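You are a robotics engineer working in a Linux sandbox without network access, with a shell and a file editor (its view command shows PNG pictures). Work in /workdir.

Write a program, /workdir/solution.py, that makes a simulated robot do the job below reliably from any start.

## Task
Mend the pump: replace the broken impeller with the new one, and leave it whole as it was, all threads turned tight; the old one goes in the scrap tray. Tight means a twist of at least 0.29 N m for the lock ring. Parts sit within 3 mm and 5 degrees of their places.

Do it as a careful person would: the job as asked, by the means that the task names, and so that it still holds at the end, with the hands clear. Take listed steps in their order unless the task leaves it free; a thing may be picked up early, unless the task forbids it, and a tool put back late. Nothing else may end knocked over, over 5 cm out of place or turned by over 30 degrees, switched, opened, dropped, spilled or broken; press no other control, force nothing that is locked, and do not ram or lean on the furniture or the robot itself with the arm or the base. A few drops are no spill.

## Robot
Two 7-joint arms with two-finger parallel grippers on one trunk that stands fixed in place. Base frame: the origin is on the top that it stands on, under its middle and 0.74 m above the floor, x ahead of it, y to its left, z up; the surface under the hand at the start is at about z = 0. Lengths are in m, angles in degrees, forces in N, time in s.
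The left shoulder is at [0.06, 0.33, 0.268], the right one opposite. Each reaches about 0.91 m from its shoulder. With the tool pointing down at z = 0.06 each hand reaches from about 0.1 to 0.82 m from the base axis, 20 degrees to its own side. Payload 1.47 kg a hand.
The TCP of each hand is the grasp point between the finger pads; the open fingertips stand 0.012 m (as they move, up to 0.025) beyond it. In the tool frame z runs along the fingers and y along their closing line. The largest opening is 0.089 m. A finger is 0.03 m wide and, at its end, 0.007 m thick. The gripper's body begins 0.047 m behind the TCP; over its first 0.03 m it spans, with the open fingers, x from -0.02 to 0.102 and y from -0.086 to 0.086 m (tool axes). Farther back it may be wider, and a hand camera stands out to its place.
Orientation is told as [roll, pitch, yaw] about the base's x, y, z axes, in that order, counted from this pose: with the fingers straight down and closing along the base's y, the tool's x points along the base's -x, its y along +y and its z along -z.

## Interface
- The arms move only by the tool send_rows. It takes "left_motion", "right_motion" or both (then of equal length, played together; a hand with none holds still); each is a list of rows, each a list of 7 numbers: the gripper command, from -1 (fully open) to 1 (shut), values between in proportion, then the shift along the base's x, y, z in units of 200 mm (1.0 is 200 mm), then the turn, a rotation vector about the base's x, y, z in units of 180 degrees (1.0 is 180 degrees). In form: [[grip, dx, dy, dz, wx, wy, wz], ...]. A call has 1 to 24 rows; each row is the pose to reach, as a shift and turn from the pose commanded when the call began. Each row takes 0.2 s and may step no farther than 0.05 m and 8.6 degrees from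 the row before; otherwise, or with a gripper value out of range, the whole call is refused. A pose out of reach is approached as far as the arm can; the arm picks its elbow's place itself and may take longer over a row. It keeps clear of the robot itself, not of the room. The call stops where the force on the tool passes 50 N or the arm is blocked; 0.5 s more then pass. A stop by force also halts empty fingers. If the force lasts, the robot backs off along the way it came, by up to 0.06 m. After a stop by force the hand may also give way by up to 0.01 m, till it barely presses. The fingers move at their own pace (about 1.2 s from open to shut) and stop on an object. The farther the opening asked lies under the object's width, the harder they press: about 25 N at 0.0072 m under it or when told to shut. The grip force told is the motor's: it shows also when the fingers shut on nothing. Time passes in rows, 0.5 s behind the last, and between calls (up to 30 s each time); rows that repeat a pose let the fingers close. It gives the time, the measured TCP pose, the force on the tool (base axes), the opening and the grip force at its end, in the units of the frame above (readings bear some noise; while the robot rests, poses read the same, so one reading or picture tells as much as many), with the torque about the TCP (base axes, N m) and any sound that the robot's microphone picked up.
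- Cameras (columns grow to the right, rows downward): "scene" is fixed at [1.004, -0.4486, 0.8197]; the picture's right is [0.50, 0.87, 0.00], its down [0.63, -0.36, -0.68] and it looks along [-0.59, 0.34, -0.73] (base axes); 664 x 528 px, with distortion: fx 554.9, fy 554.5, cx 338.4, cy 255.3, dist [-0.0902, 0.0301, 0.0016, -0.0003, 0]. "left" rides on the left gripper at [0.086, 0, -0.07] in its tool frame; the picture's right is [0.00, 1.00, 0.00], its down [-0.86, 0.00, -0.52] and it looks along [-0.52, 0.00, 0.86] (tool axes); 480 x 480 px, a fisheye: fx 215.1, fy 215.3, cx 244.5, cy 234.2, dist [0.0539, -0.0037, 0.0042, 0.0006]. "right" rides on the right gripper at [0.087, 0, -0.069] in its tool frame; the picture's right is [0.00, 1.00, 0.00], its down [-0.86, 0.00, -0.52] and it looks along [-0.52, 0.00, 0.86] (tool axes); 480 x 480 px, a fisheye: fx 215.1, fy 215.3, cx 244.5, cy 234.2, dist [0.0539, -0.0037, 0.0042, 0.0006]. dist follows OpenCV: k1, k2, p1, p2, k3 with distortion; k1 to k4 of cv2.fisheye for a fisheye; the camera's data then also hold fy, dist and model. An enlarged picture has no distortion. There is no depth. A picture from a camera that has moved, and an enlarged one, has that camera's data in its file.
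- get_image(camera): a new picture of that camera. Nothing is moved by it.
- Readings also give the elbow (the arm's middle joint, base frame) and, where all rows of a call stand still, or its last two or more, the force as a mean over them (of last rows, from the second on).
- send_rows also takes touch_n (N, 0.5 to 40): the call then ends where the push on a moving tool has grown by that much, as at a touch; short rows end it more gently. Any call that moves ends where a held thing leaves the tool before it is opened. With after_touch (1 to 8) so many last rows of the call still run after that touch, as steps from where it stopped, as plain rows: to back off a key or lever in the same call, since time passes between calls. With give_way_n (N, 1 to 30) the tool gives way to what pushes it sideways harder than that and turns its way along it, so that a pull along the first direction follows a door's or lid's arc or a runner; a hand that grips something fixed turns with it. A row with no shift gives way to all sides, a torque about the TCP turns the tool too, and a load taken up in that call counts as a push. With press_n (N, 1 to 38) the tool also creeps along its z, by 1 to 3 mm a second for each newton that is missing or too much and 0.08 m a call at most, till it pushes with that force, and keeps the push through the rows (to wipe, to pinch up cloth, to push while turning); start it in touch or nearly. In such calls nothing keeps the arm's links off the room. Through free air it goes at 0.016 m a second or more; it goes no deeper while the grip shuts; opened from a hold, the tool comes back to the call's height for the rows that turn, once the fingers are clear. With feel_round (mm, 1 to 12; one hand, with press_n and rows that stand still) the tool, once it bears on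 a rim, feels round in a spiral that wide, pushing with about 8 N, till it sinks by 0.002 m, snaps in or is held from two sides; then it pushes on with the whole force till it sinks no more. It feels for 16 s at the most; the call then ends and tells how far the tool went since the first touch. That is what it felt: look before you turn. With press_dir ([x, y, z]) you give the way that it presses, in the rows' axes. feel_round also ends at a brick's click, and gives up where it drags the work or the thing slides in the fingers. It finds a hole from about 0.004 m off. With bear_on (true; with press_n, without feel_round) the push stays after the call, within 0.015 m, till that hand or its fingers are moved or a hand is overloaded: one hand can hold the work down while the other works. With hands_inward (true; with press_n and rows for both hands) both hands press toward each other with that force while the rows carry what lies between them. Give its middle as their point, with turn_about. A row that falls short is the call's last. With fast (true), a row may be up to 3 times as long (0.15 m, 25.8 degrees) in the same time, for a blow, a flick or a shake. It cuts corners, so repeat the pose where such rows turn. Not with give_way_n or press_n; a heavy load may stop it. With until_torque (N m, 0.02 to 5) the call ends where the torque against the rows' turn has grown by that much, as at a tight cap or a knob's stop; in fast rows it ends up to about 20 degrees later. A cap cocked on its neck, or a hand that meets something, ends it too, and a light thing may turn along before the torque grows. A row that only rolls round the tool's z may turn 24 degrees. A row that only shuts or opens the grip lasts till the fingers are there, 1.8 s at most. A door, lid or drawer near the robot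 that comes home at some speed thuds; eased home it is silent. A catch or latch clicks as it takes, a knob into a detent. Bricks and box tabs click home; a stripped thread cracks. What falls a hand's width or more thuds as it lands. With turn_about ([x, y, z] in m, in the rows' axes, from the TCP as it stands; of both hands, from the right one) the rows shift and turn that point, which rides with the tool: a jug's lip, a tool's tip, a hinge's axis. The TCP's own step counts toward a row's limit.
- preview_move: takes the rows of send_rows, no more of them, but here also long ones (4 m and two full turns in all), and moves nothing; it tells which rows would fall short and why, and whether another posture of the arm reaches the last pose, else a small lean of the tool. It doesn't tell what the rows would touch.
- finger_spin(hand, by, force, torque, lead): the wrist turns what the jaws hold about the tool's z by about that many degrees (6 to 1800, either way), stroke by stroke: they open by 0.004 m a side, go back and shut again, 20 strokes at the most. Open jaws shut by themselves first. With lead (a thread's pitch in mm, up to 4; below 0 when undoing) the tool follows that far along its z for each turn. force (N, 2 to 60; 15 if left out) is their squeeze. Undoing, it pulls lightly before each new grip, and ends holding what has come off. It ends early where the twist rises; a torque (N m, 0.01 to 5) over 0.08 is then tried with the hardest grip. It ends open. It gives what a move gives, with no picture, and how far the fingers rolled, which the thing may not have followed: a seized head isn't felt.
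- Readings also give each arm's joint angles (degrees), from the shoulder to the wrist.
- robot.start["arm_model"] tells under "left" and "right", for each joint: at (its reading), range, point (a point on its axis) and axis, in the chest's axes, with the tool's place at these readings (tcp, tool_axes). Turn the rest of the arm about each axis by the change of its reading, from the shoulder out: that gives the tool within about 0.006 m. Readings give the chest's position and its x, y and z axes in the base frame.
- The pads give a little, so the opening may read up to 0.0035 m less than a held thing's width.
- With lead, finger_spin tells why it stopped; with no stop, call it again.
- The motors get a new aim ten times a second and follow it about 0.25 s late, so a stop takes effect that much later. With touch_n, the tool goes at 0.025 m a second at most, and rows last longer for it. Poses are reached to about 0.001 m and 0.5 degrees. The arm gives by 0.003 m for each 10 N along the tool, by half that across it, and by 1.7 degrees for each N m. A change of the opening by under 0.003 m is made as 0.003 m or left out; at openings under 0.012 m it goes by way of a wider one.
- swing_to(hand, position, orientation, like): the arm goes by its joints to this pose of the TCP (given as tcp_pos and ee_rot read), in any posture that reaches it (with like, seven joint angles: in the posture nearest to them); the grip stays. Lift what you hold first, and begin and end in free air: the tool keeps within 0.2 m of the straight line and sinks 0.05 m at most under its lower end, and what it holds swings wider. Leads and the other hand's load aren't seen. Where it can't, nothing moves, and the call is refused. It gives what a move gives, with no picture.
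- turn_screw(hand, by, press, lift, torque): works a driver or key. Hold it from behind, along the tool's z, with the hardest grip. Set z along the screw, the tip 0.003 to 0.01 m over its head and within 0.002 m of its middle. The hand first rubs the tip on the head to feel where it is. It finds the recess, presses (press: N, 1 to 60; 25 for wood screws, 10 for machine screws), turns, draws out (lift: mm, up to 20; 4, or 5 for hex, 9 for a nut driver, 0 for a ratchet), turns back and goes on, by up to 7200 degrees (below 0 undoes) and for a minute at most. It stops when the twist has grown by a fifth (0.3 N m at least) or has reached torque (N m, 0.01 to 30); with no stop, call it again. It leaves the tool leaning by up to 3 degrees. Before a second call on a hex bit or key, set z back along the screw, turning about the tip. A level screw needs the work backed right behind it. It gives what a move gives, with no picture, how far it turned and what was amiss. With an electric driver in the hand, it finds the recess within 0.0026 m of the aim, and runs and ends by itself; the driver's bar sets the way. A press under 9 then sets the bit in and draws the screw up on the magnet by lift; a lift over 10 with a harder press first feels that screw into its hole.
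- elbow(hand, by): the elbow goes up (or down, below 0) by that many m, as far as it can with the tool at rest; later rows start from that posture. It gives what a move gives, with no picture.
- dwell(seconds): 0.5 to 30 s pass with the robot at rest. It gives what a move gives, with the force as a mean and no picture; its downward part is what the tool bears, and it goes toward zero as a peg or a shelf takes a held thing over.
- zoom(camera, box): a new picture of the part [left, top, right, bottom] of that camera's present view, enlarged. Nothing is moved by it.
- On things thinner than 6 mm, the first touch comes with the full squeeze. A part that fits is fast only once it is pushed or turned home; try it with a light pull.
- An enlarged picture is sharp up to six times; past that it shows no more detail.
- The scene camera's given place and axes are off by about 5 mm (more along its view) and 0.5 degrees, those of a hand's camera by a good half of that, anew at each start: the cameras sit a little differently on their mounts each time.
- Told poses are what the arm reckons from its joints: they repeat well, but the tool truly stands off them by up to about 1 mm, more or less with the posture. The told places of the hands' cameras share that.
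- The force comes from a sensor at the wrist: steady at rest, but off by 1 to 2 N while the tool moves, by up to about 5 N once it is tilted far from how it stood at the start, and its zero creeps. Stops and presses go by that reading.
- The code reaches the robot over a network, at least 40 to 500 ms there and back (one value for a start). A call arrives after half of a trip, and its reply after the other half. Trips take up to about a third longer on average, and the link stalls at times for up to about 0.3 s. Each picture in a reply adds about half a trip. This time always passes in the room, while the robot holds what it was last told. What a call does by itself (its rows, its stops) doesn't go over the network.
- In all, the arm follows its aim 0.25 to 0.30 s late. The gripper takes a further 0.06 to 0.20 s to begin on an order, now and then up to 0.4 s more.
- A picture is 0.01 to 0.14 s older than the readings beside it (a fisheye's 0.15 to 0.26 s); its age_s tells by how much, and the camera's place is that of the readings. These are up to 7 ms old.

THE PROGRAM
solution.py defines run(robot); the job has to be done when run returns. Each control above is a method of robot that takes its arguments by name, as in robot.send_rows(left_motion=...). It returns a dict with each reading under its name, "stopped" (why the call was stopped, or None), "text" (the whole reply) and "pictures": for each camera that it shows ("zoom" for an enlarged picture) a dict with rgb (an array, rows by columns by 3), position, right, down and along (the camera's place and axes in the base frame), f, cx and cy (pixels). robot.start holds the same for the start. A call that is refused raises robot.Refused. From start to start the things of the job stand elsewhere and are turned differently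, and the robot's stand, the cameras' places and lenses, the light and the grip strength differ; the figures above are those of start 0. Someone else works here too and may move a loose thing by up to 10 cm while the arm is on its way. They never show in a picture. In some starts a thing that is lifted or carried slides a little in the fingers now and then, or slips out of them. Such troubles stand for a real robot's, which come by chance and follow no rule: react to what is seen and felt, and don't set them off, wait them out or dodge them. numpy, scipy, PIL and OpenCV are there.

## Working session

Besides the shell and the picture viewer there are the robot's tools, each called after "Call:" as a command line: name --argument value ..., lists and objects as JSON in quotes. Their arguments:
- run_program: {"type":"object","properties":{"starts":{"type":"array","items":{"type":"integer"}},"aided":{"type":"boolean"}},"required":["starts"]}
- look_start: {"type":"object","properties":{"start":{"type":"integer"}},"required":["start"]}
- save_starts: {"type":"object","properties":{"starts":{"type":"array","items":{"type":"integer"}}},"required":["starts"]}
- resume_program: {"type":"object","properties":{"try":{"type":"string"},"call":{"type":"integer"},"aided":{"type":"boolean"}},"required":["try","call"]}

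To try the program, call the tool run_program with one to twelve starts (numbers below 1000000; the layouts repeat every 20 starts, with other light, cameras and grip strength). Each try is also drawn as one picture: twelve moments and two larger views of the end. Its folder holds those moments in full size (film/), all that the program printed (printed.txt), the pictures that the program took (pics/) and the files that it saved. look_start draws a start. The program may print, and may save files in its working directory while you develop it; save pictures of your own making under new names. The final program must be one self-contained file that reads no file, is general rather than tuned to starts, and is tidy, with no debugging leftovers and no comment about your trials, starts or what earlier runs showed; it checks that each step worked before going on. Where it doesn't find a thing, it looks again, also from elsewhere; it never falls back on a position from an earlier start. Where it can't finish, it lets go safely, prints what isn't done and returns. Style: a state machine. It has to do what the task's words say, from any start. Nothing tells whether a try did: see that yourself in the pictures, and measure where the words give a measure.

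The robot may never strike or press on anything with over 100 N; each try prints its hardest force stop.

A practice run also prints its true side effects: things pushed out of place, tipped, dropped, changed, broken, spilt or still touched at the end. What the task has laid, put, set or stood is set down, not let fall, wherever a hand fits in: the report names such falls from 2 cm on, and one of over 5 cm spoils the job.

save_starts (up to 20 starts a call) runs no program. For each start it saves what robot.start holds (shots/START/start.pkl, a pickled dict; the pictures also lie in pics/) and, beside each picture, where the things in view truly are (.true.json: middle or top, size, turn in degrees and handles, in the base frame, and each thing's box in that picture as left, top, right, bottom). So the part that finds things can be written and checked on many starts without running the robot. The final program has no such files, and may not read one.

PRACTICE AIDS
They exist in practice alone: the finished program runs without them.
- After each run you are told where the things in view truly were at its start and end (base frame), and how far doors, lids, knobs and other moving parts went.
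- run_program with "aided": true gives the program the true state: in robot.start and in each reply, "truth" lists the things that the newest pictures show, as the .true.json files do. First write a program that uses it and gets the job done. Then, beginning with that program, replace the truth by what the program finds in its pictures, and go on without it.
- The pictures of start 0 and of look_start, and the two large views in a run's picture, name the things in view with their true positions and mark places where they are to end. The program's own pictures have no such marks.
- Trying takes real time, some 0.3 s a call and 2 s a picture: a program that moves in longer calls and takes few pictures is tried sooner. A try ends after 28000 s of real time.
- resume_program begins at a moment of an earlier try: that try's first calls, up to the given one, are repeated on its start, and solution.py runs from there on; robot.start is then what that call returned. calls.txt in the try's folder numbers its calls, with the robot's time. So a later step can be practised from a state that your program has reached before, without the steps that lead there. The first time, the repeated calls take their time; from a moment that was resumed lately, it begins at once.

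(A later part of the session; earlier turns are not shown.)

```bash
cd /workdir && sed -n 420,860p solution.py
```

```text
    reach = max(2.5, reach * float(np.median(view.scale(points))))
    steps = np.arange(-math.ceil(reach) - 1, math.ceil(reach) + 1.1, 0.5)
    across = pixels[:, None] + normal[:, None] * steps[:, None]
    profile = np.mean([view.sample(view.smooth, across + tangent[:, None] * s) for s in (-1.5, 0.0, 1.5)], axis=0)
    rise = norm(profile[:, 3:] - profile[:, :-3])
    steps = (steps[3:] + steps[:-3]) / 2
    clarity = rise / (profile.mean(axis=(1, 2))[:, None] + 40.0)
    peak = (rise[:, 1:-1] >= rise[:, :-2]) & (rise[:, 1:-1] > rise[:, 2:])
    merit = peak * np.sqrt(clarity[:, 1:-1]) * np.exp(-(steps[1:-1] / reach) ** 2)
    row, best = np.arange(len(points)), merit.argmax(axis=1) + 1
    left, top, right = (rise[row, best + k] for k in (-1, 0, 1))
    offset = steps[best] + np.clip(0.25 * (right - left) / np.maximum(2 * top - left - right, 1e-6), -0.25, 0.25)
    return offset, ramp(clarity[row, best], 0.02, 0.07) * peak.any(axis=1), np.einsum("ni,nij->nj", normal, slopes)


def fit_outline(part, first, views, leeway, axes=np.eye(3), others=(), calibrate=False):
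    """Move the part from its first pose till its outline lies on the edges in the views.

    leeway says how far it may be off: in m along the three axes and in degrees about them. With calibrate,
    the error of the camera's place is worked out too. The score is the share of the outline that meets edges.
    """
    camera, pose, pivot = views[0].camera, first, part.middle(first)
    spread = np.concatenate([leeway, [0.004] * 3 + [0.5] * 3 if calibrate else []])
    change, first_error = np.zeros(len(spread)), camera.error
    for reach in (0.002, 0.002, 0.0015, 0.0015, 0.001, 0.0008, 0.0006, 0.0006):
        rows, offsets, weights, met = [], [], [], []
        for view in views:
            points, along, slack = outline(part, pose, view, others)
            if len(points) < 20:
                continue
            offset, clarity, slope = edge_offsets(view, points, along, reach + slack.max())
            columns = [slope @ axes, np.radians(np.cross(points - part.middle(pose), slope) @ axes)]
            if calibrate:
                eye = view.eye
                columns += [-slope @ eye.rot, -np.radians(np.cross(points - eye.pos, slope) @ eye.rot)]
            noise = np.hypot(0.6, slack * view.scale(points))
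            width = np.maximum(2 * noise, 0.5 * reach * view.scale(points))
            rows.append(np.hstack(columns))
            offsets.append(offset)
            weights.append(clarity / (1 + (offset / width) ** 2) ** 2 / (3 * noise) ** 2)
            met.append(np.average(clarity * (abs(offset) < 2 * noise), weights=shares(view, points)))
        if not rows:
            return Fit(first, 0.0)
        rows, offsets, weights = np.vstack(rows), np.concatenate(offsets), np.concatenate(weights)
        change = change + np.linalg.solve(rows.T @ (rows * weights[:, None]) + np.diag(spread ** -2.0),
                                          rows.T @ (weights * offsets) - change / spread ** 2)
        pose = first.moved(-pivot).out_of(Frame(pivot + axes @ change[:3], turn(axes @ change[3:6])))
        if calibrate:
            camera.error = first_error + change[6:]
    return Fit(pose, float(np.mean(met)))


def slide_to_edges(part, pose, view, normal, reach, others):
    """Slide the part by up to reach, in the plane with that normal, to where its outline and colour suit the view."""
    points, along, _ = outline(part, pose, view, others)
    if len(points) < 20:
        return Fit(pose, 0.0)
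    middle = part.middle(pose)
    pixels = view.project(points)
    du, dv = (view.project(points + 1e-4 * along) - pixels).T
    directions = np.round(np.arctan2(-du, dv) * DIRECTIONS / math.pi).astype(int) % DIRECTIONS
    span = int(reach * view.scale(middle) / SHRINK) + 1

    cells = np.clip((pixels + 0.5) // SHRINK, 0, len(view.edge_maps[0]) - 1).astype(int)

    def gather(images, weights):
        return sum(weight * image[v:v + 2 * span + 1, u:u + 2 * span + 1]
                   for image, (u, v), weight in zip(images, cells, weights.tolist()) if weight) / float(weights.sum())

    maps = [np.pad(image, span) for image in view.edge_maps]
    colour = np.pad(cv2.blur(view.mask(part.colour), (11, 11))[1::SHRINK, 1::SHRINK], span)
    coloured = (points - pose.foot) @ pose.axis > part.coloured[0].bottom - 1e-4
    merit = gather([maps[d] for d in directions], shares(view, points))
    if coloured.any():
        merit *= 0.5 + 0.5 * ramp(gather([colour] * len(points), coloured), 0.0, 0.3)
    _, score, _, best = cv2.minMaxLoc(merit)
    pixel = view.project(middle) + (np.array(best) - span) * SHRINK
    return Fit(pose.moved(view.on_plane(pixel, middle, normal) - middle), score)


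def best_fit(part, view, groups, leeway, reach, axes=np.eye(3), others=(), enough=10):
    """The best pose out of groups of guesses, which may be off by reach across the third of the axes.

    The likeliest guesses of each group are fitted to the edges. A fit in the wrong colour doesn't count,
    and one of which the view shows less than enough bits of outline counts for less.
    """
    fits = [Fit(None, 0.0)]
    for guesses in groups:
        rough = sorted((slide_to_edges(part, guess, view, axes[:, 2], reach, others) for guess in guesses),
                       key=by_score, reverse=True)
        for pose in [fit.pose for fit in rough[:3] if fit.score > max(0.15, 0.85 * rough[0].score)]:
            pose = slide_to_edges(part, pose, view, axes[:, 2], 0.004, others).pose
            pose, score = fit_outline(part, pose, [view], leeway, axes, others)
            shown = outline(part, pose, view, others)[0]
            if len(shown):
                score *= ramp(colour_share(part, pose, view, others), 0.02, 0.1)
                fits.append(Fit(pose, float(score * min(shares(view, shown).sum() / enough, 1.0))))
    return max(fits, key=by_score)


def likely_places(part, view, z, count):
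    """The places on the plane of height z where a patch of the part's colour and size shows, likeliest first."""
    step = 0.003
    grid = table_grid(z, step)
    inner = int(2 * part.radius / step) | 1
    outer = inner + 12
    flat = view.from_above(part.colour, grid)
    inside = cv2.blur(flat, (inner, inner))
    around = (cv2.blur(flat, (outer, outer)) * outer ** 2 - inside * inner ** 2) / (outer ** 2 - inner ** 2)
    paper = cv2.blur(view.from_above("white", grid), (3 * outer, 3 * outer))
    merit = (inside - 1.2 * around) * ramp(paper, 0.7, 0.1)
    peaks = (merit == cv2.dilate(merit, np.ones((13, 13), np.uint8))) & (merit > 0.05)
    return list(grid[peaks][np.argsort(-merit[peaks])][:count])


def calibrate(views, guess):
    """The closed pump's pose from close-ups all round it; also sets the error of the camera's place."""
    fits = [(view, best_fit(CLOSED, view, [[guess]], [0.01, 0.01, 0.005, 1.0, 1.0, 1.0], 0.02)) for view in views]
    fits = [(view, fit.pose) for view, fit in fits if fit.score > 0.5]
    if len(fits) < 4:
        return Fit(guess, 0.0)
    rows = np.vstack([np.hstack([np.eye(3), -view.told.rot]) for view, _ in fits])
    offsets = np.concatenate([CLOSED.middle(pose) - CLOSED.middle(guess) for _, pose in fits])
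    change = np.linalg.solve(rows.T @ rows + np.diag([0.0, 0.0, 10.0, 0.05, 0.05, 0.05]), rows.T @ offsets)
    camera = views[0].camera
    camera.error = camera.error + np.concatenate([change[3:], np.zeros(3)])
    return fit_outline(CLOSED, guess.moved(at(change, 0.0)), [view for view, _ in fits],
                       [0.01, 0.01, 0.0007, 0.15, 0.15, 0.15], calibrate=True)


class Tray:
    """The outline of the scrap tray's rim."""

    HEIGHT, FLOOR, AREA = 0.03, 0.004, 0.0165

    def __init__(self, points):
        self.hull = ConvexHull(points[:, :2])
        self.centre = at(cv2.minAreaRect(points[:, :2].astype(np.float32))[0], 0.0)

    @classmethod
    def seen_in(cls, view):
        step = 0.003
        grid = table_grid(cls.HEIGHT, step)
        red = (view.from_above("red", grid) > 0.5).astype(np.uint8)
        count, labels = cv2.connectedComponents(cv2.dilate(red, np.ones((15, 15), np.uint8)))
        patches = sorted((grid[(labels == label) & (red > 0)] for label in range(1, count)), key=len, reverse=True)
        trays = (cls(patch) for patch in patches if len(patch) * step ** 2 > 0.35 * cls.AREA)
        return next((tray for tray in trays if 0.6 < tray.hull.volume / cls.AREA < 1.7), None)

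    def depth(self, points):
        """How far inside the rim the points lie, as seen from above."""
        sides = self.hull.equations
        return -(points[..., :2] @ sides[:, :2].T + sides[:, 2]).max(axis=-1)


class Room:
    """A map of how high things may stand, in levels over a grid on the table.

    What a picture shows in front of bare table is empty, and so is all above it. But where many
    pictures show no such gap, something tall may hang over the spot, unless it is the tray's.
    """

    STEP, LEVELS = 0.008, 35

    def __init__(self):
        self.ground = table_grid(0.0, self.STEP)
        self.lowest_gap = np.full(self.ground.shape[:2], self.LEVELS)
        self.doubt = np.zeros(self.ground.shape[:2])
        self.middle = None        # the place of the work, which the leaflet faces
        self.distances = None

    def add(self, view):
        bare = cv2.erode(cv2.medianBlur(view.mask("table").astype(np.uint8), 3), np.ones((3, 3), np.uint8))
        gap = np.full_like(self.lowest_gap, self.LEVELS)
        for level in reversed(range(self.LEVELS)):
            grid = self.ground + UP * level * self.STEP
            gap[(view.sample(bare, view.project(grid)) > 0) & view.shows(grid)] = level
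        shown = view.shows(self.ground) & (view.from_above("red", self.ground) < 0.5)
        shown[shown] = ~view.behind_fingers(self.ground[shown])
        self.doubt += shown * np.where(gap == self.LEVELS, 2, -1)
        self.lowest_gap = np.minimum(self.lowest_gap, gap)
        self.distances = None

    @property
    def covered(self):
        """Where no table shows over a wide area: under and behind the leaflet, and beyond the table's edge."""
        return ndimage.binary_opening(self.doubt > 0, iterations=6)

    def is_covered(self, point):
        cell = (point - self.ground[0, 0])[:2, None] / self.STEP
        return ndimage.map_coordinates(ndimage.distance_transform_edt(self.covered), cell, order=1)[0] > 3

    @property
    def top(self):
        top = ndimage.grey_closing(np.where(self.covered, self.LEVELS, self.lowest_gap), size=3)
        return np.minimum(top, self.leaflet_face((top == self.LEVELS) & (self.ground[..., 0] > 0.2)))

    def leaflet_face(self, tall):
        """The levels of the face of the nearest tall thing, the leaflet, which leans back from its foot."""
        edge = self.ground[tall & ~ndimage.binary_erosion(tall)]
        if self.middle is None or not len(edge):
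            return self.LEVELS
        distance = apart(edge, self.middle)
        nearest = edge[distance < distance.min() + 0.05, :2].astype(np.float32)
        along, foot = (at(pair, 0.0) for pair in cv2.fitLine(nearest, cv2.DIST_L1, 0, 0.001, 0.01).reshape(2, 2))
        back = np.cross(along, UP)
        behind = (self.ground - foot) @ back * np.sign((foot - self.middle) @ back) + 0.015
        return np.where((behind > 0) & (apart(self.ground, foot) < 0.42), 2 * behind / self.STEP, self.LEVELS)

    def clearance(self, points):
        """How far the points are from anything that may stand on the table; below zero inside of it."""
        if self.distances is None:
            filled = np.arange(self.LEVELS + 16) < self.top[..., None]
            self.distances = ndimage.distance_transform_edt(~filled) - ndimage.distance_transform_edt(filled)
        cells = np.moveaxis(points - self.ground[0, 0], -1, 0) / self.STEP
        return self.STEP * ndimage.map_coordinates(self.distances, cells, order=1, mode="nearest")


# ---------------------------------------------------------------------------- the arms

MAX_GAP = 0.089
MAX_ROWS = 24
OUT_OF_REACH = "out of reach"
FINGER = [(-0.015, 0.012, 0.02), (0.015, 0.012, 0.02), (0.0, 0.025, -0.005), (0.0, 0.042, -0.04)]
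BODY = [(0.1, 0.025, -0.05), (0.06, 0.015, -0.047), (0.12, 0.02, -0.08), (-0.06, 0.02, -0.13)]
WRIST_RADIUS = 0.058


def tool_axes(yaw, lean=0.0):
    """Tool axes with the fingers down; a lean above zero lowers the camera's side."""
    return turn(UP * yaw) @ turn([0.0, -lean, 0.0]) @ TOOL_DOWN


def split_axes(rot):
    """Tool axes as a yaw and the turn that is left over."""
    _, _, z, w = Rotation.from_matrix(rot @ TOOL_DOWN).as_quat()
    yaw = wrap(math.degrees(2 * math.atan2(z, w)))
    return yaw, turn_of(turn(-UP * yaw) @ rot @ TOOL_DOWN)


class Readings:
    """The robot's latest readings, shared by both arms."""

    def __init__(self, robot):
        self.robot, self.latest = robot, robot.start


class Arm:
    """One arm. Its twist is the tool's yaw, counted from the pose with the camera farthest from the shoulder."""

    def __init__(self, readings, side):
        self.readings, self.robot, self.side = readings, readings.robot, side
        self.shoulder = at(self.robot.start["arm_model"][side]["point"][0], 0.0)
        self.sense = 1 if side == "left" else -1
        self.command = -1.0
        self.aim = self.tool
        self.camera = Camera(self.robot, side, self)

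    def read(self, name):
        return np.array(self.readings.latest[f"{self.side}_{name}"])

    @property
    def tool(self):
        rot = Rotation.from_euler("xyz", self.read("ee_rot"), degrees=True).as_matrix()
        return Frame(self.read("tcp_pos"), rot @ TOOL_DOWN)

    @property
    def gap(self):
        return float(self.read("finger_gap"))

    @property
    def is_wound_up(self):
        """Whether far turns have left the upper arm rolled far out of its usual posture."""
        return abs(self.read("joint angles")[2]) > 55.0

    def twist_of(self, frame):
        return wrap(split_axes(frame.rot)[0] - heading(frame.pos - self.shoulder) - 180.0)

    def frame(self, point, twist=0.0, lean=0.0):
        return Frame(np.array(point, float), tool_axes(heading(point - self.shoulder) + 180.0 + twist, lean))

    def hull(self, frame, gap):
        """Points on the outside of the fingers, of the gripper's body and camera, and in the middle of the wrist."""
        fingers = [(x, y + gap / 2, z) for x, y, z in FINGER]
        fingers, body = (frame.world(np.array([(x, side * y, z) for x, y, z in half for side in (-1, 1)]))
                         for half in (fingers, BODY))
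        flange, knuckle = frame.world(-0.15 * UP), frame.world(-0.24 * UP)
        forearm = unit(at(self.shoulder, 0.55) - knuckle)
        return fingers, body, np.array([flange, knuckle, knuckle + 0.08 * forearm, knuckle + 0.19 * forearm])

    def line(self, start, goal, step, turn_step):
        """Frames along a straight line, turning the way that keeps the wrist inside its range."""
        (yaw, lean), (_, last_lean) = split_axes(start.rot), split_axes(goal.rot)
        twist = self.twist_of(start)
        if start is self.aim:
            wrist = self.sense * self.read("joint angles")[6]
            twist = wrist + wrap(twist - wrist)
        slew = wrap(heading(goal.pos - self.shoulder) - heading(start.pos - self.shoulder))
        sweep = self.twist_of(goal) - twist + slew
        on_the_spot = max(apart(goal.pos, start.pos), abs(goal.pos[2] - start.pos[2])) < 0.003
        if on_the_spot and abs(sweep) > 30 and max(norm(lean), norm(last_lean)) < 1.5:
            turn_step *= 2.5
        count = max(1, math.ceil(norm(goal.pos - start.pos) / step),
                    math.ceil((abs(sweep) + norm(last_lean - lean)) / turn_step))
        return [Frame(start.pos + (goal.pos - start.pos) * s,
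                      turn(UP * (yaw + sweep * s)) @ turn(lean + (last_lean - lean) * s) @ TOOL_DOWN)
                for s in np.arange(1, count + 1) / count]

    def rows(self, frames):
        steps = [((pos - self.aim.pos) / 0.2, turn_of(rot @ self.aim.rot.T) / 180) for pos, rot in frames]
        return {f"{self.side}_motion": [[self.command, *shift.tolist(), *twist.tolist()] for shift, twist in steps]}

    def play(self, frames, **options):
        """Send the frames as rows. Gives why the move ended early, or None."""
        for first in range(0, len(frames), MAX_ROWS):
            batch = frames[first:first + MAX_ROWS]
            reply = self.readings.latest = self.robot.send_rows(**self.rows(batch), **options)
            stopped = reply["stopped"] or (OUT_OF_REACH if OUT_OF_REACH in reply["text"] else None)
            self.aim = self.tool if stopped or "press_n" in options else batch[-1]
            if stopped:
                return stopped
        return None

    def go(self, goal, step=0.03, turn_step=8.0, **options):
        return self.play(self.line(self.aim, goal, step, turn_step) + [goal], **options)

    def swing(self, goal):
        """Go to a frame by the joints, ending in the usual posture, with the elbow up."""
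        angles = Rotation.from_matrix(goal.rot @ TOOL_DOWN).as_euler("xyz", degrees=True)
        posture = [-self.sense * heading(goal.pos - self.shoulder), 0.0, 0.0, 80.0, 0.0, 80.0, 0.0]
        self.readings.latest = self.robot.swing_to(hand=self.side, position=goal.pos.tolist(),
                                                   orientation=angles.tolist(), like=posture)
        self.aim = self.tool

    def wait(self, rows=2):
        return self.play([self.aim] * rows)

    def settle(self):
        """Trim out what the tool, at rest in free air, is off from its aim."""
        goal = self.aim
        for _ in range(5):
            shift, twist = goal.pos - self.tool.pos, turn_of(goal.rot @ self.tool.rot.T)
            if norm(shift) < 0.0003 and norm(twist) < 0.25:
                return
            gain = 0.9 if norm(shift) > 0.0015 else 0.6
            if self.play([Frame(goal.pos + gain * shift, turn(gain * twist) @ goal.rot)] * 2):
                return
            self.aim = goal

    def fingers(self, width):
        self.command = float(np.clip(1 - 2 * width / MAX_GAP, -1.0, 1.0))
        return self.wait()

    def spin(self, angle, torque, pitch):
        """Screw in what is between the fingers, stroke by stroke. Gives whether that ended at the torque."""
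        reply = self.readings.latest = self.robot.finger_spin(hand=self.side, by=angle, force=25, torque=torque,
                                                              lead=1000 * pitch)
        self.aim = self.tool
        return "rose to the torque" in reply["text"]

    def reaches(self, goals):
        """Whether the arm can pass through these frames in turn."""
        frames, start = [], self.aim
        for goal in goals:
            frames += self.line(start, goal, 0.25, 60.0)
            start = goal
        try:
            return "fall short" not in self.robot.preview_move(**self.rows(frames))["text"]
        except self.robot.Refused:
            return False


# ---------------------------------------------------------------------------- the job

ASIDE, TRAY, PUMP = "off the pump", "in the scrap tray", "in its place on the pump"
STEPS = [(RING, ASIDE), (COVER, ASIDE), (OLD, TRAY), (NEW, PUMP), (COVER, PUMP), (RING, PUMP)]

# Heights of a part's foot on its way in: clear of the pump, where the close fit begins, and where it is let go.
Entry = namedtuple("Entry", "above gate rest")
ENTRIES = {NEW: Entry(0.103, 0.075, 0.040), COVER: Entry(0.121, 0.091, 0.085), RING: Entry(0.143, 0.095, 0.0855)}

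# A way to take a part: along its axis or across it. A grip across may be rolled about the axis and shifted along it.
Grip = namedtuple("Grip", "across twist lean roll shift", defaults=[0.0, 0.0])

TRAVEL = 0.19          # height of the TCP at which a held part clears the pump
LOOKOUT = 0.33         # height of the TCP at which the hand clears all that is on the table
SWING = 0.42           # height of the TCP at which the arm may change its posture
PINCH = 0.016          # how far beyond the TCP the fingers pinch a part
SPARE = 0.019          # how much wider than a part the fingers open
SNUG = 0.010           # the same for a part that lies or leans, often close to other things
TWISTS = (0, 30, -30, 60, -60, 90, -90, 120, -120)
LEANS = (0, -22, 22, -38)
LEAN_RANGE = (-50.0, 32.0)
STROKE = 130.0         # a stroke on the ring runs between these twists to either side
PITCH = 0.002
HOLDER_HEIGHT = 0.018
HOME = 0.0023          # the ring counts as home this near to the height that it had at first
TORQUE = 0.45          # well over the 0.29 that counts as tight
SURE, GOOD, LIKELY = 0.8, 0.65, 0.5      # scores of a fit
MAX_VISITS = 24


class Slipped(Exception):
    """The held part has left the fingers."""


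class Blocked(Exception):
    """A move didn't get to its goal."""


class Stuck(Exception):
    """The job can't be finished."""


def lowest_fingertip(frame, gap):
    corners = [(x, side * (gap / 2 + 0.007), fingertip(gap)) for x in (-0.015, 0.015) for side in (-1, 1)]
    return frame.world(np.array(corners))[:, 2].min()


def opening(part, pose):
    """How wide the fingers are to be on their way to the part."""
    return part.width + (SPARE if pose.tilt < 10.0 else SNUG)


class Job:
    """The state machine. Each state is a method that does one thing and returns the next state."""

    def __init__(self, robot):
        self.robot = robot
        readings = Readings(robot)
        self.main, self.helper = Arm(readings, "left"), Arm(readings, "right")
        self.arm = self.main      # the arm at work; the other one is parked
        self.scene = Camera(robot, "scene")
        self.room = Room()
        self.steps = list(STEPS)
        self.visits = Counter()
        self.pump = None          # the pump's axis, on the table
        self.tray = None
        self.known = {}           # where each part was last seen or put
        self.held = None          # the held part's pose in the tool's frame
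        self.bad_spots = []       # spots on the table that are not to be used again
```

```bash
cd /workdir && sed -n 860,1230p solution.py
```

```text
        self.bad_spots = []       # spots on the table that are not to be used again
        self.tried_grips = []     # grips, each with the place where it was tried
        self.retakes = 0          # tries left to pick up a part that has fallen to where it belongs
        self.is_tight = False     # whether the ring has withstood the torque

    @property
    def part(self):
        return self.steps[0][0] if self.steps else RING

    def run(self):
        state, trouble = self.survey, None
        while state and not trouble:
            self.visits[len(self.steps), state.__name__] += 1
            try:
                if max(self.visits.values()) > MAX_VISITS:
                    raise Stuck(f"too many tries to {state.__name__.replace('_', ' ')}")
                state = state()
            except Slipped:
                state = self.recover
            except (Blocked, self.robot.Refused):
                state = self.back_off
            except Stuck as reason:
                trouble = reason
        if trouble:
            self.give_up(trouble)

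    # ------------------------------------------------------------------------ states

    def survey(self):
        """Find the pump, give the work to the arm on its side and park the other one."""
        for arm in (self.main, self.helper):
            self.room.add(arm.camera.first)
        pose = self.known[CLOSED] = self.find(CLOSED)
        if (pose.foot[1] < -0.02) == (self.main.side == "left"):
            self.main, self.helper = self.helper, self.main
        self.take_over(self.main)
        return self.measure_pump

    def measure_pump(self):
        """Look round from over the pump, then measure its axis and the camera's place from all sides."""
        arm, pose = self.arm, self.known[CLOSED]
        arm.fingers(MAX_GAP)
        self.unwind()
        twist = 120.0 * arm.sense
        views = []
        for height in (LOOKOUT, 0.2, 0.128):
            for share in (1, 0, -1):
                self.travel(arm.frame(at(pose.foot, height), share * twist), direct=share != 1 or height < TRAVEL)
                arm.wait()
                if height == LOOKOUT:
                    self.look_round(arm.camera)
                else:
                    views.append(arm.camera.close_up(CLOSED.middle(pose), 0.055))
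            twist = -twist
            if height > TRAVEL:
                pose = self.sight(CLOSED, arm.camera, CLOSED.middle(pose)).pose
                if pose is None:
                    return self.survey
                pose = Pose(at(pose.foot, CLOSED.seat), UP)
        pose, score = calibrate(views, pose)
        if score < GOOD:
            return self.measure_pump
        self.pump = self.room.middle = at(pose.foot, 0.0)
        self.known = {part: Pose(at(self.pump, part.seat), UP) for part in (RING, COVER, OLD)}
        return self.take_stock

    def take_stock(self):
        """Before the pump is opened, see that the spare part is there, and where."""
        self.known[NEW] = self.find(NEW)
        return self.locate

    def locate(self):
        """See where the present step's part is, and tick the step off if it has been put where it belongs."""
        part, goal = self.steps[0]
        pose = self.known[part] = self.find(part)
        if not self.has_arrived(part, pose, goal):
            return self.grasp
        if self.retakes and goal != ASIDE:
            self.retakes -= 1
            return self.grasp
        self.retakes = 0
        self.steps.pop(0)
        return self.locate if self.steps else self.screw_on

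    def grasp(self):
        """Come down on the part, looking on the way that it is still there, and shut the fingers on it."""
        part, pose = self.part, self.known[self.part]
        grip = self.choose_grip(part, pose)
        if grip is None:
            if not self.retakes:
                raise Stuck(f"the {part.name} is out of reach")
            self.retakes = 0
            return self.locate
        arm = self.arm
        arm.fingers(opening(part, pose))
        for last in (False, True):
            hover, goal = self.grip_frames(part, pose, grip)
            if last:
                if not hover.is_like(arm.aim, 0.02, 20.0):
                    return self.back_off
                if self.move(hover, 0.005, touch_n=6):
                    raise Blocked
                arm.settle()
                if self.move(goal, 0.004, touch_n=5):
                    if norm(arm.tool.pos - goal.pos) > 0.006:
                        raise Blocked
                    self.move(arm.aim.moved(UP * 0.0015))
            elif self.travel(hover):
                raise Blocked
            if not self.is_seated(part, pose):
                seen = self.sight(part, arm.camera, part.middle(pose), pose, thorough=False).pose
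                if seen is None or not self.is_near(part, seen, pose, 0.004 if last else 0.015):
                    return self.back_off
                pose = self.known[part] = seen
        arm.settle()
        if not self.shut_on(part):
            return self.back_off
        return self.unscrew if part is RING and self.is_seated(part, pose) else self.lift

    def unscrew(self):
        """Pull lightly at the ring; as long as it holds, undo it by another stroke."""
        arm = self.arm
        grip, before = arm.aim, arm.tool.pos[2]
        arm.play([grip.moved(UP * 0.003)] * 4)
        if arm.tool.pos[2] - before > 0.002:
            self.known[RING] = Pose(at(self.pump, arm.tool.pos[2] - RING.hold), UP)
            return self.lift
        self.move(grip)
        arm.fingers(RING.width + SPARE)
        self.move(arm.frame(grip.pos, -STROKE))
        arm.settle()
        if not self.shut_on(RING):
            return self.back_off
        height = min(grip.pos[2] + PITCH * STROKE / 180, ENTRIES[RING].rest + RING.hold + 0.001)
        self.move(arm.frame(at(grip.pos, height), STROKE))
        return self.unscrew

    def lift(self):
        """Ease the part up and out, and bring it to the height for carrying."""
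        start = self.arm.aim
        self.held = self.known[self.part].within(self.arm.tool)
        if self.move(start.moved(UP * 0.02), 0.004, touch_n=12):
            self.move(start)
            self.held = None
            return self.back_off
        self.move(start.moved(UP * 0.055), 0.01)
        self.move(start.at_height(TRAVEL), 0.02)
        return self.inspect

    def inspect(self):
        """Look at how the part sits in the fingers and decide where it goes."""
        goal = self.steps[0][1]
        measured = self.measure_grip()
        if goal == TRAY:
            return self.scrap
        if goal == PUMP and measured and self.arm is self.main and self.is_straight():
            return self.insert
        return self.set_down

    def set_down(self):
        """Put the part on a free spot of the table: upright if this grip allows, else so that the next one can."""
        lean, upright = self.resting_lean()
        spots = [(spot, twist, rank / 6) for rank, spot in enumerate(self.free_spots()) for twist in TWISTS]
        frames = [self.placing(spot, 0.0, twist, lean) for spot, twist, _ in spots]
        choice = None
        if not upright:
            plans = [self.with_regrip(frame) for frame in frames]
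            costs = [cost + abs(self.arm.twist_of(plan[-1])) / 100 for plan, (_, _, cost) in zip(plans, spots)]
            choice = self.easiest(plans, costs, tries=40)
        if choice is None:
            choice = self.easiest([[frame] for frame in frames], [cost + abs(twist) / 300 for _, twist, cost in spots])
        if choice is None:
            if not self.arm.is_wound_up:
                raise Stuck("there is no free spot on the table within reach")
            self.unwind()
            return self.inspect
        self.bad_spots.append(spots[choice][0])
        self.travel(frames[choice].moved(UP * 0.03))
        self.lower_onto(0.0)
        if upright:
            self.bad_spots.pop()
        return self.let_go

    def scrap(self):
        """Put the part down in the tray, looking on the way that the tray is still there."""
        lean, _ = self.resting_lean()
        frame = self.tray and self.tray_frame(self.held, lean)
        if frame is None:
            return self.set_down
        spot = self.part.middle(self.held.out_of(frame))
        for goal in (frame.at_height(TRAVEL), frame.moved(UP * (Tray.HEIGHT + 0.012))):
            self.travel(goal)
            self.tray = Tray.seen_in(self.arm.camera.wide())
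            if self.tray is None or self.tray.depth(spot) < 0.022:
                return self.back_off
        self.lower_onto(Tray.FLOOR)
        return self.let_go

    def insert(self):
        """One try at lowering the part into its place. If it lands on the rim, feel round for the way in."""
        arm, part, entry = self.arm, self.part, ENTRIES[self.part]
        centre = (self.pump + at(self.known[COVER].foot, 0.0)) / 2 if part is RING else self.pump
        self.travel(self.placing(centre, entry.above, 0.0, self.held_angle()))
        if not (self.measure_grip() and self.is_straight()):
            return self.set_down
        above = self.placing(centre, entry.above, 0.0, self.held_angle())
        self.move(above, 0.01)
        arm.settle()
        for height in entry.gate + np.array([0.016, 0.012, 0.008, 0.005, 0.002]):
            foot = self.held.out_of(arm.tool).foot
            if self.move(arm.aim.moved(at(0.6 * (centre - foot), height - foot[2])), 0.003, touch_n=4):
                break
        else:
            depth = self.sink(entry)
            if depth > entry.gate - 0.003:
                self.move(arm.aim, press_n=6, feel_round=3)
                depth = self.sink(entry)
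            if depth < entry.gate - 0.004:
                return self.let_go
        self.move(arm.aim.at_height(above.pos[2]), 0.006)
        return self.set_down if self.visits[len(self.steps), "insert"] % 4 == 0 else self.insert

    def let_go(self):
        self.known[self.part] = self.held.out_of(self.arm.tool)
        self.held, self.retakes = None, 0
        self.arm.fingers(self.part.width + SPARE)
        self.move(self.arm.aim.moved(UP * 0.04), 0.01)
        self.rise()
        return self.locate

    def screw_on(self):
        """Look how far the ring has to go, and do it up by one long stroke unless it is nearly home."""
        arm = self.main
        arm.fingers(RING.width + SPARE)
        self.take_over(arm)
        start = arm.frame(at(self.pump, self.known[RING].foot[2] + RING.hold), STROKE)
        if self.travel(start, direct=apart(arm.aim.pos, self.pump) < 0.004):
            raise Blocked
        arm.settle()
        left = self.ring_height()
        if left is None or (left > 0.004 and self.visits[0, "screw_on"] % 7 == 0):
            return self.refit
        if left < HOME:
            return self.tighten
        if not self.shut_on(RING):
            return self.back_off
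        if self.move(arm.frame(start.pos, -STROKE), press_n=4, until_torque=0.2):
            return self.check
        return self.screw_on

    def tighten(self):
        """Spin the ring on till the wrist feels the torque, then see that it withstands it in a fresh grip."""
        self.is_tight = all(self.arm.spin(angle, TORQUE, PITCH) for angle in (540.0, 40.0))
        return self.check

    def check(self):
        """Let go of the ring and see that it sits as deep as at first, with the cover under it."""
        self.arm.fingers(RING.width + SPARE)
        self.move(self.arm.aim.at_height(0.15), 0.01)
        closed = Pose(at(self.pump, CLOSED.seat), UP)
        seen = self.sight(CLOSED, self.arm.camera, CLOSED.middle(closed), closed, thorough=False).pose
        left = self.ring_height()
        if seen is None or left is None or left > HOME or seen.tilt > 3.0:
            return self.refit
        return self.finish if self.is_tight else self.screw_on

    def refit(self):
        """The ring doesn't go home: take it off again and start over from the cover."""
        self.steps, self.is_tight = [(RING, ASIDE), (COVER, PUMP), (RING, PUMP)], False
        self.visits = Counter({key: count for key, count in self.visits.items() if key[1] == "refit"})
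        if self.visits[0, "refit"] > 2:
            raise Stuck("the lock ring doesn't go home")
        return self.back_off

    def finish(self):
        self.travel(self.arm.frame(at(self.pump, LOOKOUT)))
        print(f"The pump is mended; its lock ring was turned tight with {TORQUE} N m.")
        return None

    def recover(self):
        """The part has slipped out: let it come to rest and look for it under the hand."""
        below = self.part.middle(self.held.out_of(self.arm.tool))
        over_pump = apart(below, self.pump) < 0.01
        self.known[self.part] = Pose(at(below, self.part.seat if over_pump else 0.0), UP)
        self.held, self.retakes = None, 4
        self.arm.wait(10)
        return self.back_off

    def back_off(self):
        """Rise clear of the work and take stock."""
        if self.held is None:
            self.arm.fingers(max(self.arm.gap, self.part.width + SPARE))
        try:
            self.rise()
        except Blocked:
            self.unwind()
        if self.held is not None:
            return self.inspect
        if self.pump is None:
            return self.survey
        return self.locate if self.steps else self.screw_on

    def give_up(self, trouble):
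        """Put down what is held, on a free spot or else on what is under it, clear the hand and say what is left."""
        troubles = (Slipped, Blocked, Stuck, self.robot.Refused)
        if self.held is not None:
            with suppress(*troubles):
                self.set_down()
            with suppress(*troubles):
                self.move(self.arm.aim.at_height(0.0), 0.004, touch_n=3)
            self.held = None
        with suppress(*troubles):
            self.back_off()
        todo = [f"the {part.name} {goal}" for part, goal in self.steps] + ["the lock ring turned tight"]
        print(f"Stopped: {trouble}. Not done: {'; '.join(todo)}.")

    # ------------------------------------------------------------------------ moving

    def move(self, goal, step=0.03, **options):
        """Move the working arm in a line. Gives whether a touch or twist that was felt for ended the move."""
        stopped = self.arm.go(goal, step, **options)
        if self.held is not None and (self.arm.gap < self.part.width / 2 or "left the tool" in (stopped or "")):
            raise Slipped
        if stopped and (stopped == OUT_OF_REACH or not {"touch_n", "until_torque", "feel_round"} & set(options)):
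            raise Blocked
        return bool(stopped)

    def route(self, goal):
        """The way to a frame: up, across and down; higher up if something tall stands in the way."""
        arm, here = self.arm, self.arm.aim
        up = here.at_height(max(here.pos[2], TRAVEL))
        across = goal.at_height(max(goal.pos[2], TRAVEL, min(here.pos[2], LOOKOUT)))
        room = [self.room.clearance(np.vstack(arm.hull(frame, arm.gap)[:2])).min()
                for frame in [up, *arm.line(up, across, 0.03, 15.0)]]
        if min(room) < min(0.01, room[0] - 0.005, room[-1] - 0.005):
            height = LOOKOUT if self.held is None else LOOKOUT + 0.04
            high = [frame.at_height(max(frame.pos[2], height)) for frame in (up, across)]
            if arm.reaches(high):
                up, across = high
        return [up, across, goal]

    def travel(self, goal, direct=False):
        """Go to a frame, feeling the way where it is low. Gives whether the hand touched something."""
        step = 0.03 if self.held is None else 0.02
        if not (direct or goal.is_like(self.arm.aim.at_height(goal.pos[2]), 0.004, 9.0)):
            for frame in self.route(goal)[:2]:
                if not frame.is_like(self.arm.aim, 0.001, 0.5):
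                    self.move(frame, step)
        if goal.pos[2] > min(self.arm.aim.pos[2], TRAVEL) - 0.004:
            return self.move(goal, step)
        if self.arm.aim.pos[2] > TRAVEL + 0.02:
            self.move(goal.at_height(TRAVEL), step)
        return self.move(goal, 0.005, touch_n=6)

    def rise(self):
        if self.arm.aim.pos[2] < TRAVEL - 0.001:
            self.move(self.arm.aim.at_height(TRAVEL), 0.03 if self.held is None else 0.01)
        self.arm.aim = self.arm.tool

    def take_over(self, arm):
        """Go on with this arm, once the other one is parked high up on its own side.

        That one stretches out before it rises, so that its elbow doesn't swing back and out toward a wall.
        """
        idle = self.helper if arm is self.main else self.main
        park = idle.frame(idle.shoulder + (0.55, 0.0, 0.72), 0.0, -70.0)
        if not idle.tool.is_like(park, 0.05, 20.0):
            raised = idle.aim.at_height(max(idle.aim.pos[2], 0.38))
            ahead = idle.frame(idle.shoulder + (0.48, 0.0, raised.pos[2]))
            for frame in (raised, idle.frame(raised.pos), ahead, park):
                if idle.go(frame) not in (None, OUT_OF_REACH):
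```

```bash
cd /workdir && sed -n 1230,1590p solution.py
```

```text
                if idle.go(frame) not in (None, OUT_OF_REACH):
                    raise Blocked
        self.arm = arm
        if arm.is_wound_up:
            self.unwind()

    def unwind(self):
        """Bring the hand high over the middle of the table, and there swing the arm into its usual posture."""
        arm = self.arm
        home, goal = (arm.frame(at(arm.shoulder + reach * unit(TABLE_MIDDLE - arm.shoulder), SWING))
                      for reach in (0.46, 0.55))
        with suppress(Blocked):
            self.move(arm.aim.at_height(max(arm.aim.pos[2], LOOKOUT)))
        if arm.aim.pos[2] < TRAVEL and self.move(home, 0.005, touch_n=12):
            raise Blocked
        self.move(home)
        with suppress(self.robot.Refused):
            arm.swing(goal)

    def shut_on(self, part):
        self.arm.fingers(0.0)
        return abs(self.arm.gap - part.width) < 0.005

    def sink(self, entry):
        """Lower the held part till it bears on the pump. Gives the height of its foot there."""
        depth = self.held.out_of(self.arm.tool).foot[2]
        for _ in range(3):
            if depth < entry.rest + 0.002:
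                break
            self.move(self.arm.aim.moved(UP * (entry.rest - 0.004 - depth)), 0.0015, touch_n=3)
            depth = self.held.out_of(self.arm.tool).foot[2]
            if depth > entry.gate - 0.003:
                break
        return depth

    def lower_onto(self, floor):
        """Lower the held part till it bears on the floor of that height."""
        self.measure_grip()
        for _ in range(3):
            above = self.part.lowest(self.held.out_of(self.arm.tool)) - floor
            if above > 0.012 and not self.move(self.arm.aim.moved(UP * (0.008 - above)), 0.004, touch_n=4):
                above = 0.008
            if self.move(self.arm.aim.moved(-UP * (above + 0.008)), 0.002, touch_n=3):
                if self.part.lowest(self.held.out_of(self.arm.tool)) < floor + 0.005:
                    return
            self.measure_grip()
            if abs(self.part.lowest(self.held.out_of(self.arm.tool)) - floor) < 0.005:
                return
        raise Blocked

    # ------------------------------------------------------------------------ planning

    def clearance(self, points):
        """How far the points are from the nearest thing on the table, not counting the present part."""
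        things = [(apart(points, self.pump) - 0.05, 0.09)]
        things += [(apart(points, part.middle(pose)) - 0.035, part.highest(pose))
                   for part, pose in self.known.items() if part is not self.part]
        if self.tray:
            things.append((-self.tray.depth(points), Tray.HEIGHT))
        distances = [np.maximum(aside, points[..., 2] - top) for aside, top in things]
        return np.min([self.room.clearance(points), *distances], axis=0)

    def crowding(self, frame, gap):
        """A cost that grows as the hand and the wrist, in this frame, come near to other things."""
        fingers, body, wrist = self.arm.hull(frame, gap)
        hand_lack = np.maximum(1 - self.clearance(np.vstack([fingers, body])) / 0.025, 0.0)
        wrist_lack = np.maximum(1 - (self.clearance(wrist) - WRIST_RADIUS) / 0.03, 0.0)
        overlap = np.maximum(hand_lack - 1, 0.0).sum()
        grounded = body[:, 2].min() < 0.005
        return 0.4 * hand_lack @ hand_lack + 4 * (overlap + wrist_lack @ wrist_lack) + 100 * grounded

    def easiest(self, plans, costs, tries=None, gap=None):
        """The index of the cheapest plan (frames to go to in turn) within reach, counting in how crowded it is."""
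        gap = gap or self.part.width + SPARE
        totals = [cost + max(self.crowding(frame, gap) for frame in plan) for plan, cost in zip(plans, costs)]
        for index in np.argsort(totals)[:tries]:
            first, *rest = plans[index]
            if self.arm.reaches(self.route(first) + rest):
                return index
        return None

    def grips(self, pose):
        """The ways to take the present part in this pose, each with its cost."""
        if pose.tilt > 160.0:
            return [(Grip(False, twist, LEAN_RANGE[0]), abs(twist) / 300) for twist in TWISTS]
        along = [(Grip(False, twist, lean), abs(twist) / 300 + abs(lean) / 7) for lean in LEANS for twist in TWISTS]
        ways = [(0, 0, 2.5), (180, 0, 3.0), (0, -22, 4.0), (180, -22, 4.0), (0, 22, 4.0), (180, 22, 4.0)]
        if pose.tilt > 35.0:
            along, ways = [], [(0, LEAN_RANGE[0], 5.0 if self.steps[0][1] == TRAY else 0.0)] + ways
        shifts = (0.0, 0.009, -0.004 if pose.tilt > 50.0 else -0.009)
        across = [(Grip(True, twist, lean, roll, shift), cost + abs(roll) / 10 + 200 * abs(shift))
                  for twist, lean, cost in ways for roll in (0, 25, -25) for shift in shifts]
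        return along + across if pose.tilt > 10.0 else along

    def grip_frames(self, part, pose, grip):
        """The tool's frame from which it sets out to take the part, and the one in which it shuts on it."""
        if grip.across:
            roll = turn(pose.axis * grip.roll)
            way, rot = roll @ UP, roll @ tool_axes(heading(pose.axis) + grip.twist, grip.lean)
            pinch = pose.point(part.hold - 0.013) + grip.shift * unit(at(pose.axis, 0.0))
            goal = Frame(pinch - PINCH * rot[:, 2], rot)
        elif pose.tilt > 90.0:
            way, goal = UP, self.arm.frame(pose.point(part.hold - 0.013), grip.twist, grip.lean)
            goal = goal.moved(-PINCH * goal.rot[:, 2])
        else:
            way = UP if pose.tilt < 5.0 else pose.axis
            goal = self.arm.frame(pose.point(part.hold - PINCH) + way * PINCH, grip.twist, grip.lean)
            goal = Frame(goal.pos, swing(UP, way) @ goal.rot)
        gap = opening(part, pose)
        floor = max(part.lowest(pose), HOUSING.height if part in (OLD, NEW) and self.is_seated(part, pose) else 0.0)
        too_deep = floor + 0.002 - lowest_fingertip(goal, gap if grip.roll else part.width)
        goal = goal.moved(way * max(too_deep, 0.0) / way[2])
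        return [goal.moved(way * (part.highest(pose) + 0.01 - lowest_fingertip(goal, gap)) / way[2]), goal]

    def choose_grip(self, part, pose):
        """Choose the arm, and give the grip with which it is to take the part; None if neither arm reaches it."""
        for_tray = self.steps[0][1] == TRAY
        if for_tray and self.tray is None:
            self.find_tray()
        grips, place = self.grips(pose), part.middle(pose)
        tried = [grip for grip, where in self.tried_grips if norm(where - place) < 0.02]
        for arm in (self.main, self.helper):
            self.take_over(arm)
            plans = [self.grip_frames(part, pose, grip) for grip, _ in grips]
            plans = [[hover, goal, goal.at_height(TRAVEL)] for hover, goal in plans]
            costs = [cost + sum(np.equal(grip, other).sum() + 2 * (grip == other) for other in tried)
                     for grip, cost in grips]
            if for_tray and pose.tilt < 35.0:
                suited = [lean for lean in LEANS[:2] if self.tray_frame(Pose(UP * part.hold, -UP), lean)]
                costs = np.add(costs, [0 if grip.across or grip.lean in suited else 20 for grip, _ in grips])
            choice = self.easiest(plans, costs, gap=opening(part, pose))
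            if choice is not None:
                self.tried_grips.append((grips[choice][0], place))
                return grips[choice][0]
        return None

    def with_regrip(self, frame):
        """The plan to put the held part down with the tool in this frame, and to take it again in the best way."""
        pose = self.held.out_of(frame)
        grip, _ = min(self.grips(pose), key=lambda option: option[1])
        hover, goal = self.grip_frames(self.part, pose, grip)
        return [frame, frame.at_height(TRAVEL), hover.at_height(TRAVEL), goal]

    def held_angle(self):
        """The lean of the tool that would make the held part upright."""
        return math.degrees(math.atan2(-self.held.axis[0], -self.held.axis[2]))

    def is_straight(self):
        """Whether the held part lies along the tool and is gripped well enough to be fitted."""
        return abs(self.held_angle()) < 7.0 and abs(self.held.foot[2] - self.part.hold - 0.003) < 0.009

    def resting_lean(self):
        """The lean with which to put the held part down, and whether it then ends upright."""
        angle = self.held_angle()
        for rest in self.part.rests:
            wanted = angle - math.copysign(rest, angle)
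            lean = float(np.clip(wanted, *LEAN_RANGE))
            if abs(wanted - lean) <= self.part.rock:
                return lean, rest == 0.0
        return lean, False

    def placing(self, point, floor, twist, lean, held=None):
        """The tool's frame that has the held part's middle over the point and its lowest edge on the floor."""
        frame = self.arm.frame(point, twist, lean)
        pose = (held or self.held).out_of(frame)
        return frame.moved(at(point - self.part.middle(pose), floor - self.part.lowest(pose)))

    def tray_frame(self, held, lean):
        """A frame within reach that puts a part held like that into the tray, as near its middle as can be."""
        inward = unit(self.arm.shoulder - self.tray.centre)
        for shift in (0.0, 0.015, -0.015, 0.03, -0.03, 0.042):
            spot = self.tray.centre + inward * shift
            if self.tray.depth(spot) > 0.028:
                frames = [self.placing(spot, Tray.FLOOR, twist, lean, held) for twist in TWISTS]
                choice = self.easiest([[frame] for frame in frames], [abs(twist) / 100 for twist in TWISTS], tries=2)
                if choice is not None:
                    return frames[choice]
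        return None

    def free_spots(self):
        """Spots on the bare table with room round them, handy for the main arm, best first."""
        grid = table_grid(0.01, 0.01)
        room = self.clearance(grid)
        merit = np.minimum(room, 0.085) - 0.15 * apart(grid, self.pump)
        for arm in (self.main, self.arm):
            merit -= 0.6 * np.maximum(abs(apart(grid, arm.shoulder) - 0.43) - 0.14, 0.0)
        merit -= 0.4 * np.maximum(0.2 - grid[..., 0], 0.0)
        merit -= 0.4 * np.maximum(-self.arm.sense * grid[..., 1] - 0.08, 0.0)
        usable = room > 0.045
        for spot in self.bad_spots:
            usable &= apart(grid, spot) > 0.05
        for _ in range(14):
            if usable.any():
                spot = at(grid[usable][merit[usable].argmax()], 0.0)
                usable &= apart(grid, spot) > 0.05
                yield spot

    # ------------------------------------------------------------------------ looking

    def is_seated(self, part, pose):
        """Whether the part sits straight on the pump's axis, no higher than where it is let go."""
        rest = ENTRIES[part].rest if part in ENTRIES else part.seat
        return apart(part.middle(pose), self.pump) < 0.004 and pose.foot[2] < rest + 0.0035 and pose.tilt < 4.5

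    def has_arrived(self, part, pose, goal):
        if goal == PUMP:
            return self.is_seated(part, pose)
        if goal == ASIDE:
            return part.lowest(pose) < 0.03
        return self.tray is not None and self.tray.depth(part.middle(pose)) > 0.008 and part.lowest(pose) < 0.015

    @staticmethod
    def is_near(part, pose, other, distance):
        return norm(part.middle(pose) - part.middle(other)) < distance and angle_between(pose.axis, other.axis) < 12.0

    def hiding(self, part):
        """The solids behind which some of the part may be hidden."""
        if self.pump is None:
            return []
        return [(HOUSING, Pose(self.pump, UP))] + [
            (other, pose) for other, pose in self.known.items() if other is not part and part is not CLOSED]

    def look_round(self, camera):
        view = camera.wide()
        if camera.arm:
            self.room.add(view)
            self.tray = Tray.seen_in(view) or self.tray
        return view

    def lookouts(self, near=None):
        """Bring one camera after another to a new view of the table."""
        if self.pump is None:
            yield from (self.main.camera, self.helper.camera, self.scene)
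        centre = TABLE_MIDDLE if self.pump is None else self.pump
        around = [centre + 0.17 * turn(UP * bearing)[:, 0] for bearing in (-90, 90, 180, 0)]
        plan = [(near, 0), (near, 110)] if near is not None else []
        plan += [(centre, twist) for twist in (0, 110, -110)]
        plan += [(point, twist) for point in around for twist in (0, 110)]
        first = max(self.visits[len(self.steps), "locate"] - 2, 0) % 5
        for arm in (self.main, self.helper):
            self.take_over(arm)
            for point, twist in plan[first:] + plan[:first]:
                frame = arm.frame(at(point, LOOKOUT), twist * arm.sense)
                cramped = point[0] < 0.1 or (arm is self.helper and apart(point, arm.shoulder) < 0.45)
                if not cramped and arm.reaches(self.route(frame)):
                    self.travel(frame)
                    yield arm.camera
            yield self.scene

    def find(self, part):
        """The part's pose: looked for where it was last known, then all over the table, less fussily as it goes on."""
        last = self.known.get(part)
        near = last and part.middle(last)
        if last and apart(near, self.arm.aim.pos) < 0.05:
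            seen = self.sight(part, self.arm.camera, near, last)
            if seen.score > GOOD:
                self.look_round(self.arm.camera)
                return seen.pose
        for count, camera in enumerate(self.lookouts(near)):
            view = self.look_round(camera)
            leads = [(near, last)] if last else []
            leads += [(place, None) for place in likely_places(part, view, 0.1 if part is CLOSED else 0.03, 4)]
            for place, expected in leads:
                seen = self.sight(part, camera, place, expected)
                if seen.score > GOOD - 0.015 * count and seen.pose and not self.is_print(part, seen.pose):
                    return seen.pose
        raise Stuck(f"the {part.name} is nowhere to be seen")

    def find_tray(self):
        for camera in self.lookouts():
            self.look_round(camera)
            if self.tray:
                return
        raise Stuck("the scrap tray is nowhere to be seen")

    def is_print(self, part, pose):
        """Whether what looks like the part on the table can only be a picture of it on the leaflet."""
        return part.lowest(pose) < 0.03 and self.room.is_covered(part.middle(pose))

    def guesses(self, part, view, point, expected):
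        """Rounds of groups of poses that the part may have near the line of sight to the point.

        The usual ones come first. With each round comes the handicap that its fits have to make up for.
        """
        def on(floor, tilt=0.0, step=360.0):
            bearings = np.arange(0.0, 360.0, step) if 0.0 < tilt < 180.0 else [0.0]
            axes = [turn(UP * bearing) @ turn([0.0, tilt, 0.0]) @ UP for bearing in bearings]
            return [view.onto_floor(part, part.centred(point, axis), floor) for axis in axes]

        yield 0.0, [[expected] if expected else on(part.seat if part is CLOSED else 0.0)]
        if part is CLOSED:
            return
        floors, seats = [HOLDER_HEIGHT], []
        if apart(part.middle(on(0.08)[0]), self.pump) < 0.07:
            floors += [0.075, HOUSING.height]
            seats = [[Pose(at(self.pump, z), UP)] for z in {part.seat, *ENTRIES.get(part, (0.075,))[-2:]}]
        yield 0.02, seats + [on(0.0, tilt, 7.5) for tilt in part.rests]
        yield 0.12, ([on(floor, tilt, 15.0) for floor in floors for tilt in part.rests]
                     + [on(floor, tilt, 450.0 / tilt) for floor in (0.0, *floors) for tilt in (15.0, 30.0, 45.0, 60.0)])

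    def sight(self, part, camera, point, expected=None, thorough=True):
        """Take a close look at a point. Gives the part's pose if it is there, and how sure that is."""
        if camera.arm:
            camera.arm.wait(1)
        view = camera.close_up(point, 0.065 if thorough else 0.05)
        best = Fit(None, LIKELY)
        for handicap, groups in self.guesses(part, view, point, expected) if view else ():
            pose, score = best_fit(part, view, groups, [0.01, 0.01, 0.005, 4.0, 4.0, 4.0], 0.03,
                                   others=self.hiding(part), enough=45)
            if score - handicap > best.score and part.lowest(pose) > -0.012:
                best = Fit(pose, score - handicap)
            if best.score > SURE or not thorough:
                break
        if best.pose is None:
            return Fit(None, 0.0)
        if camera is not self.main.camera and part.lowest(best.pose) < 0.011:
            return Fit(view.onto_floor(part, best.pose, 0.0), best.score)
        return best

    def measure_grip(self):
        """Look at where the held part sits between the fingers. Gives whether that could be made out."""
        self.arm.wait(1)
        part, tool = self.part, self.arm.tool
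        view = self.arm.camera.close_up(part.middle(self.held.out_of(tool)), 0.047)
        if view is None:
            return False
        pinch = UP * PINCH
        centred = self.held.moved(-pinch - [0.0, part.middle(self.held)[1], 0.0])
        best = Fit(None, LIKELY)
        for shifts, tilts in (((0.0,), (0.0,)), ((-0.006, -0.003, 0.0, 0.003, 0.006), (-20.0, -10.0, 0.0, 10.0, 20.0))):
            groups = [[centred.out_of(Frame(pinch + [shift, 0.0, 0.0], turn([0.0, tilt, 0.0]))).out_of(tool)
                       for tilt in tilts] for shift in shifts]
            fit = best_fit(part, view, groups, [0.001, 0.005, 0.005, 3.0, 1.0, 1.0], 0.015,
                           tool.rot[:, [1, 2, 0]], self.hiding(part))
            best = max(best, fit, key=by_score)
            if best.score > SURE:
                break
        if best.pose:
            self.held = best.pose.within(tool)
        return best.pose is not None

    def ring_height(self):
        """How far the ring on the pump stands over its seat, or None if it isn't seen to sit straight there."""
        last = Pose(at(self.pump, self.known[RING].foot[2]), UP)
        self.arm.wait(1)
        view = self.arm.camera.close_up(RING.middle(last), 0.047)
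        pose, score = best_fit(RING, view, [[last]], [0.0005, 0.003, 0.0005, 2.0, 2.0, 2.0], 0.008,
                               self.arm.tool.rot[:, [1, 2, 0]], self.hiding(RING))
        if score < LIKELY or pose.tilt > 4.5:
            return None
        self.known[RING] = pose
        return pose.foot[2] - RING.seat


def run(robot):
    Job(robot).run()
```

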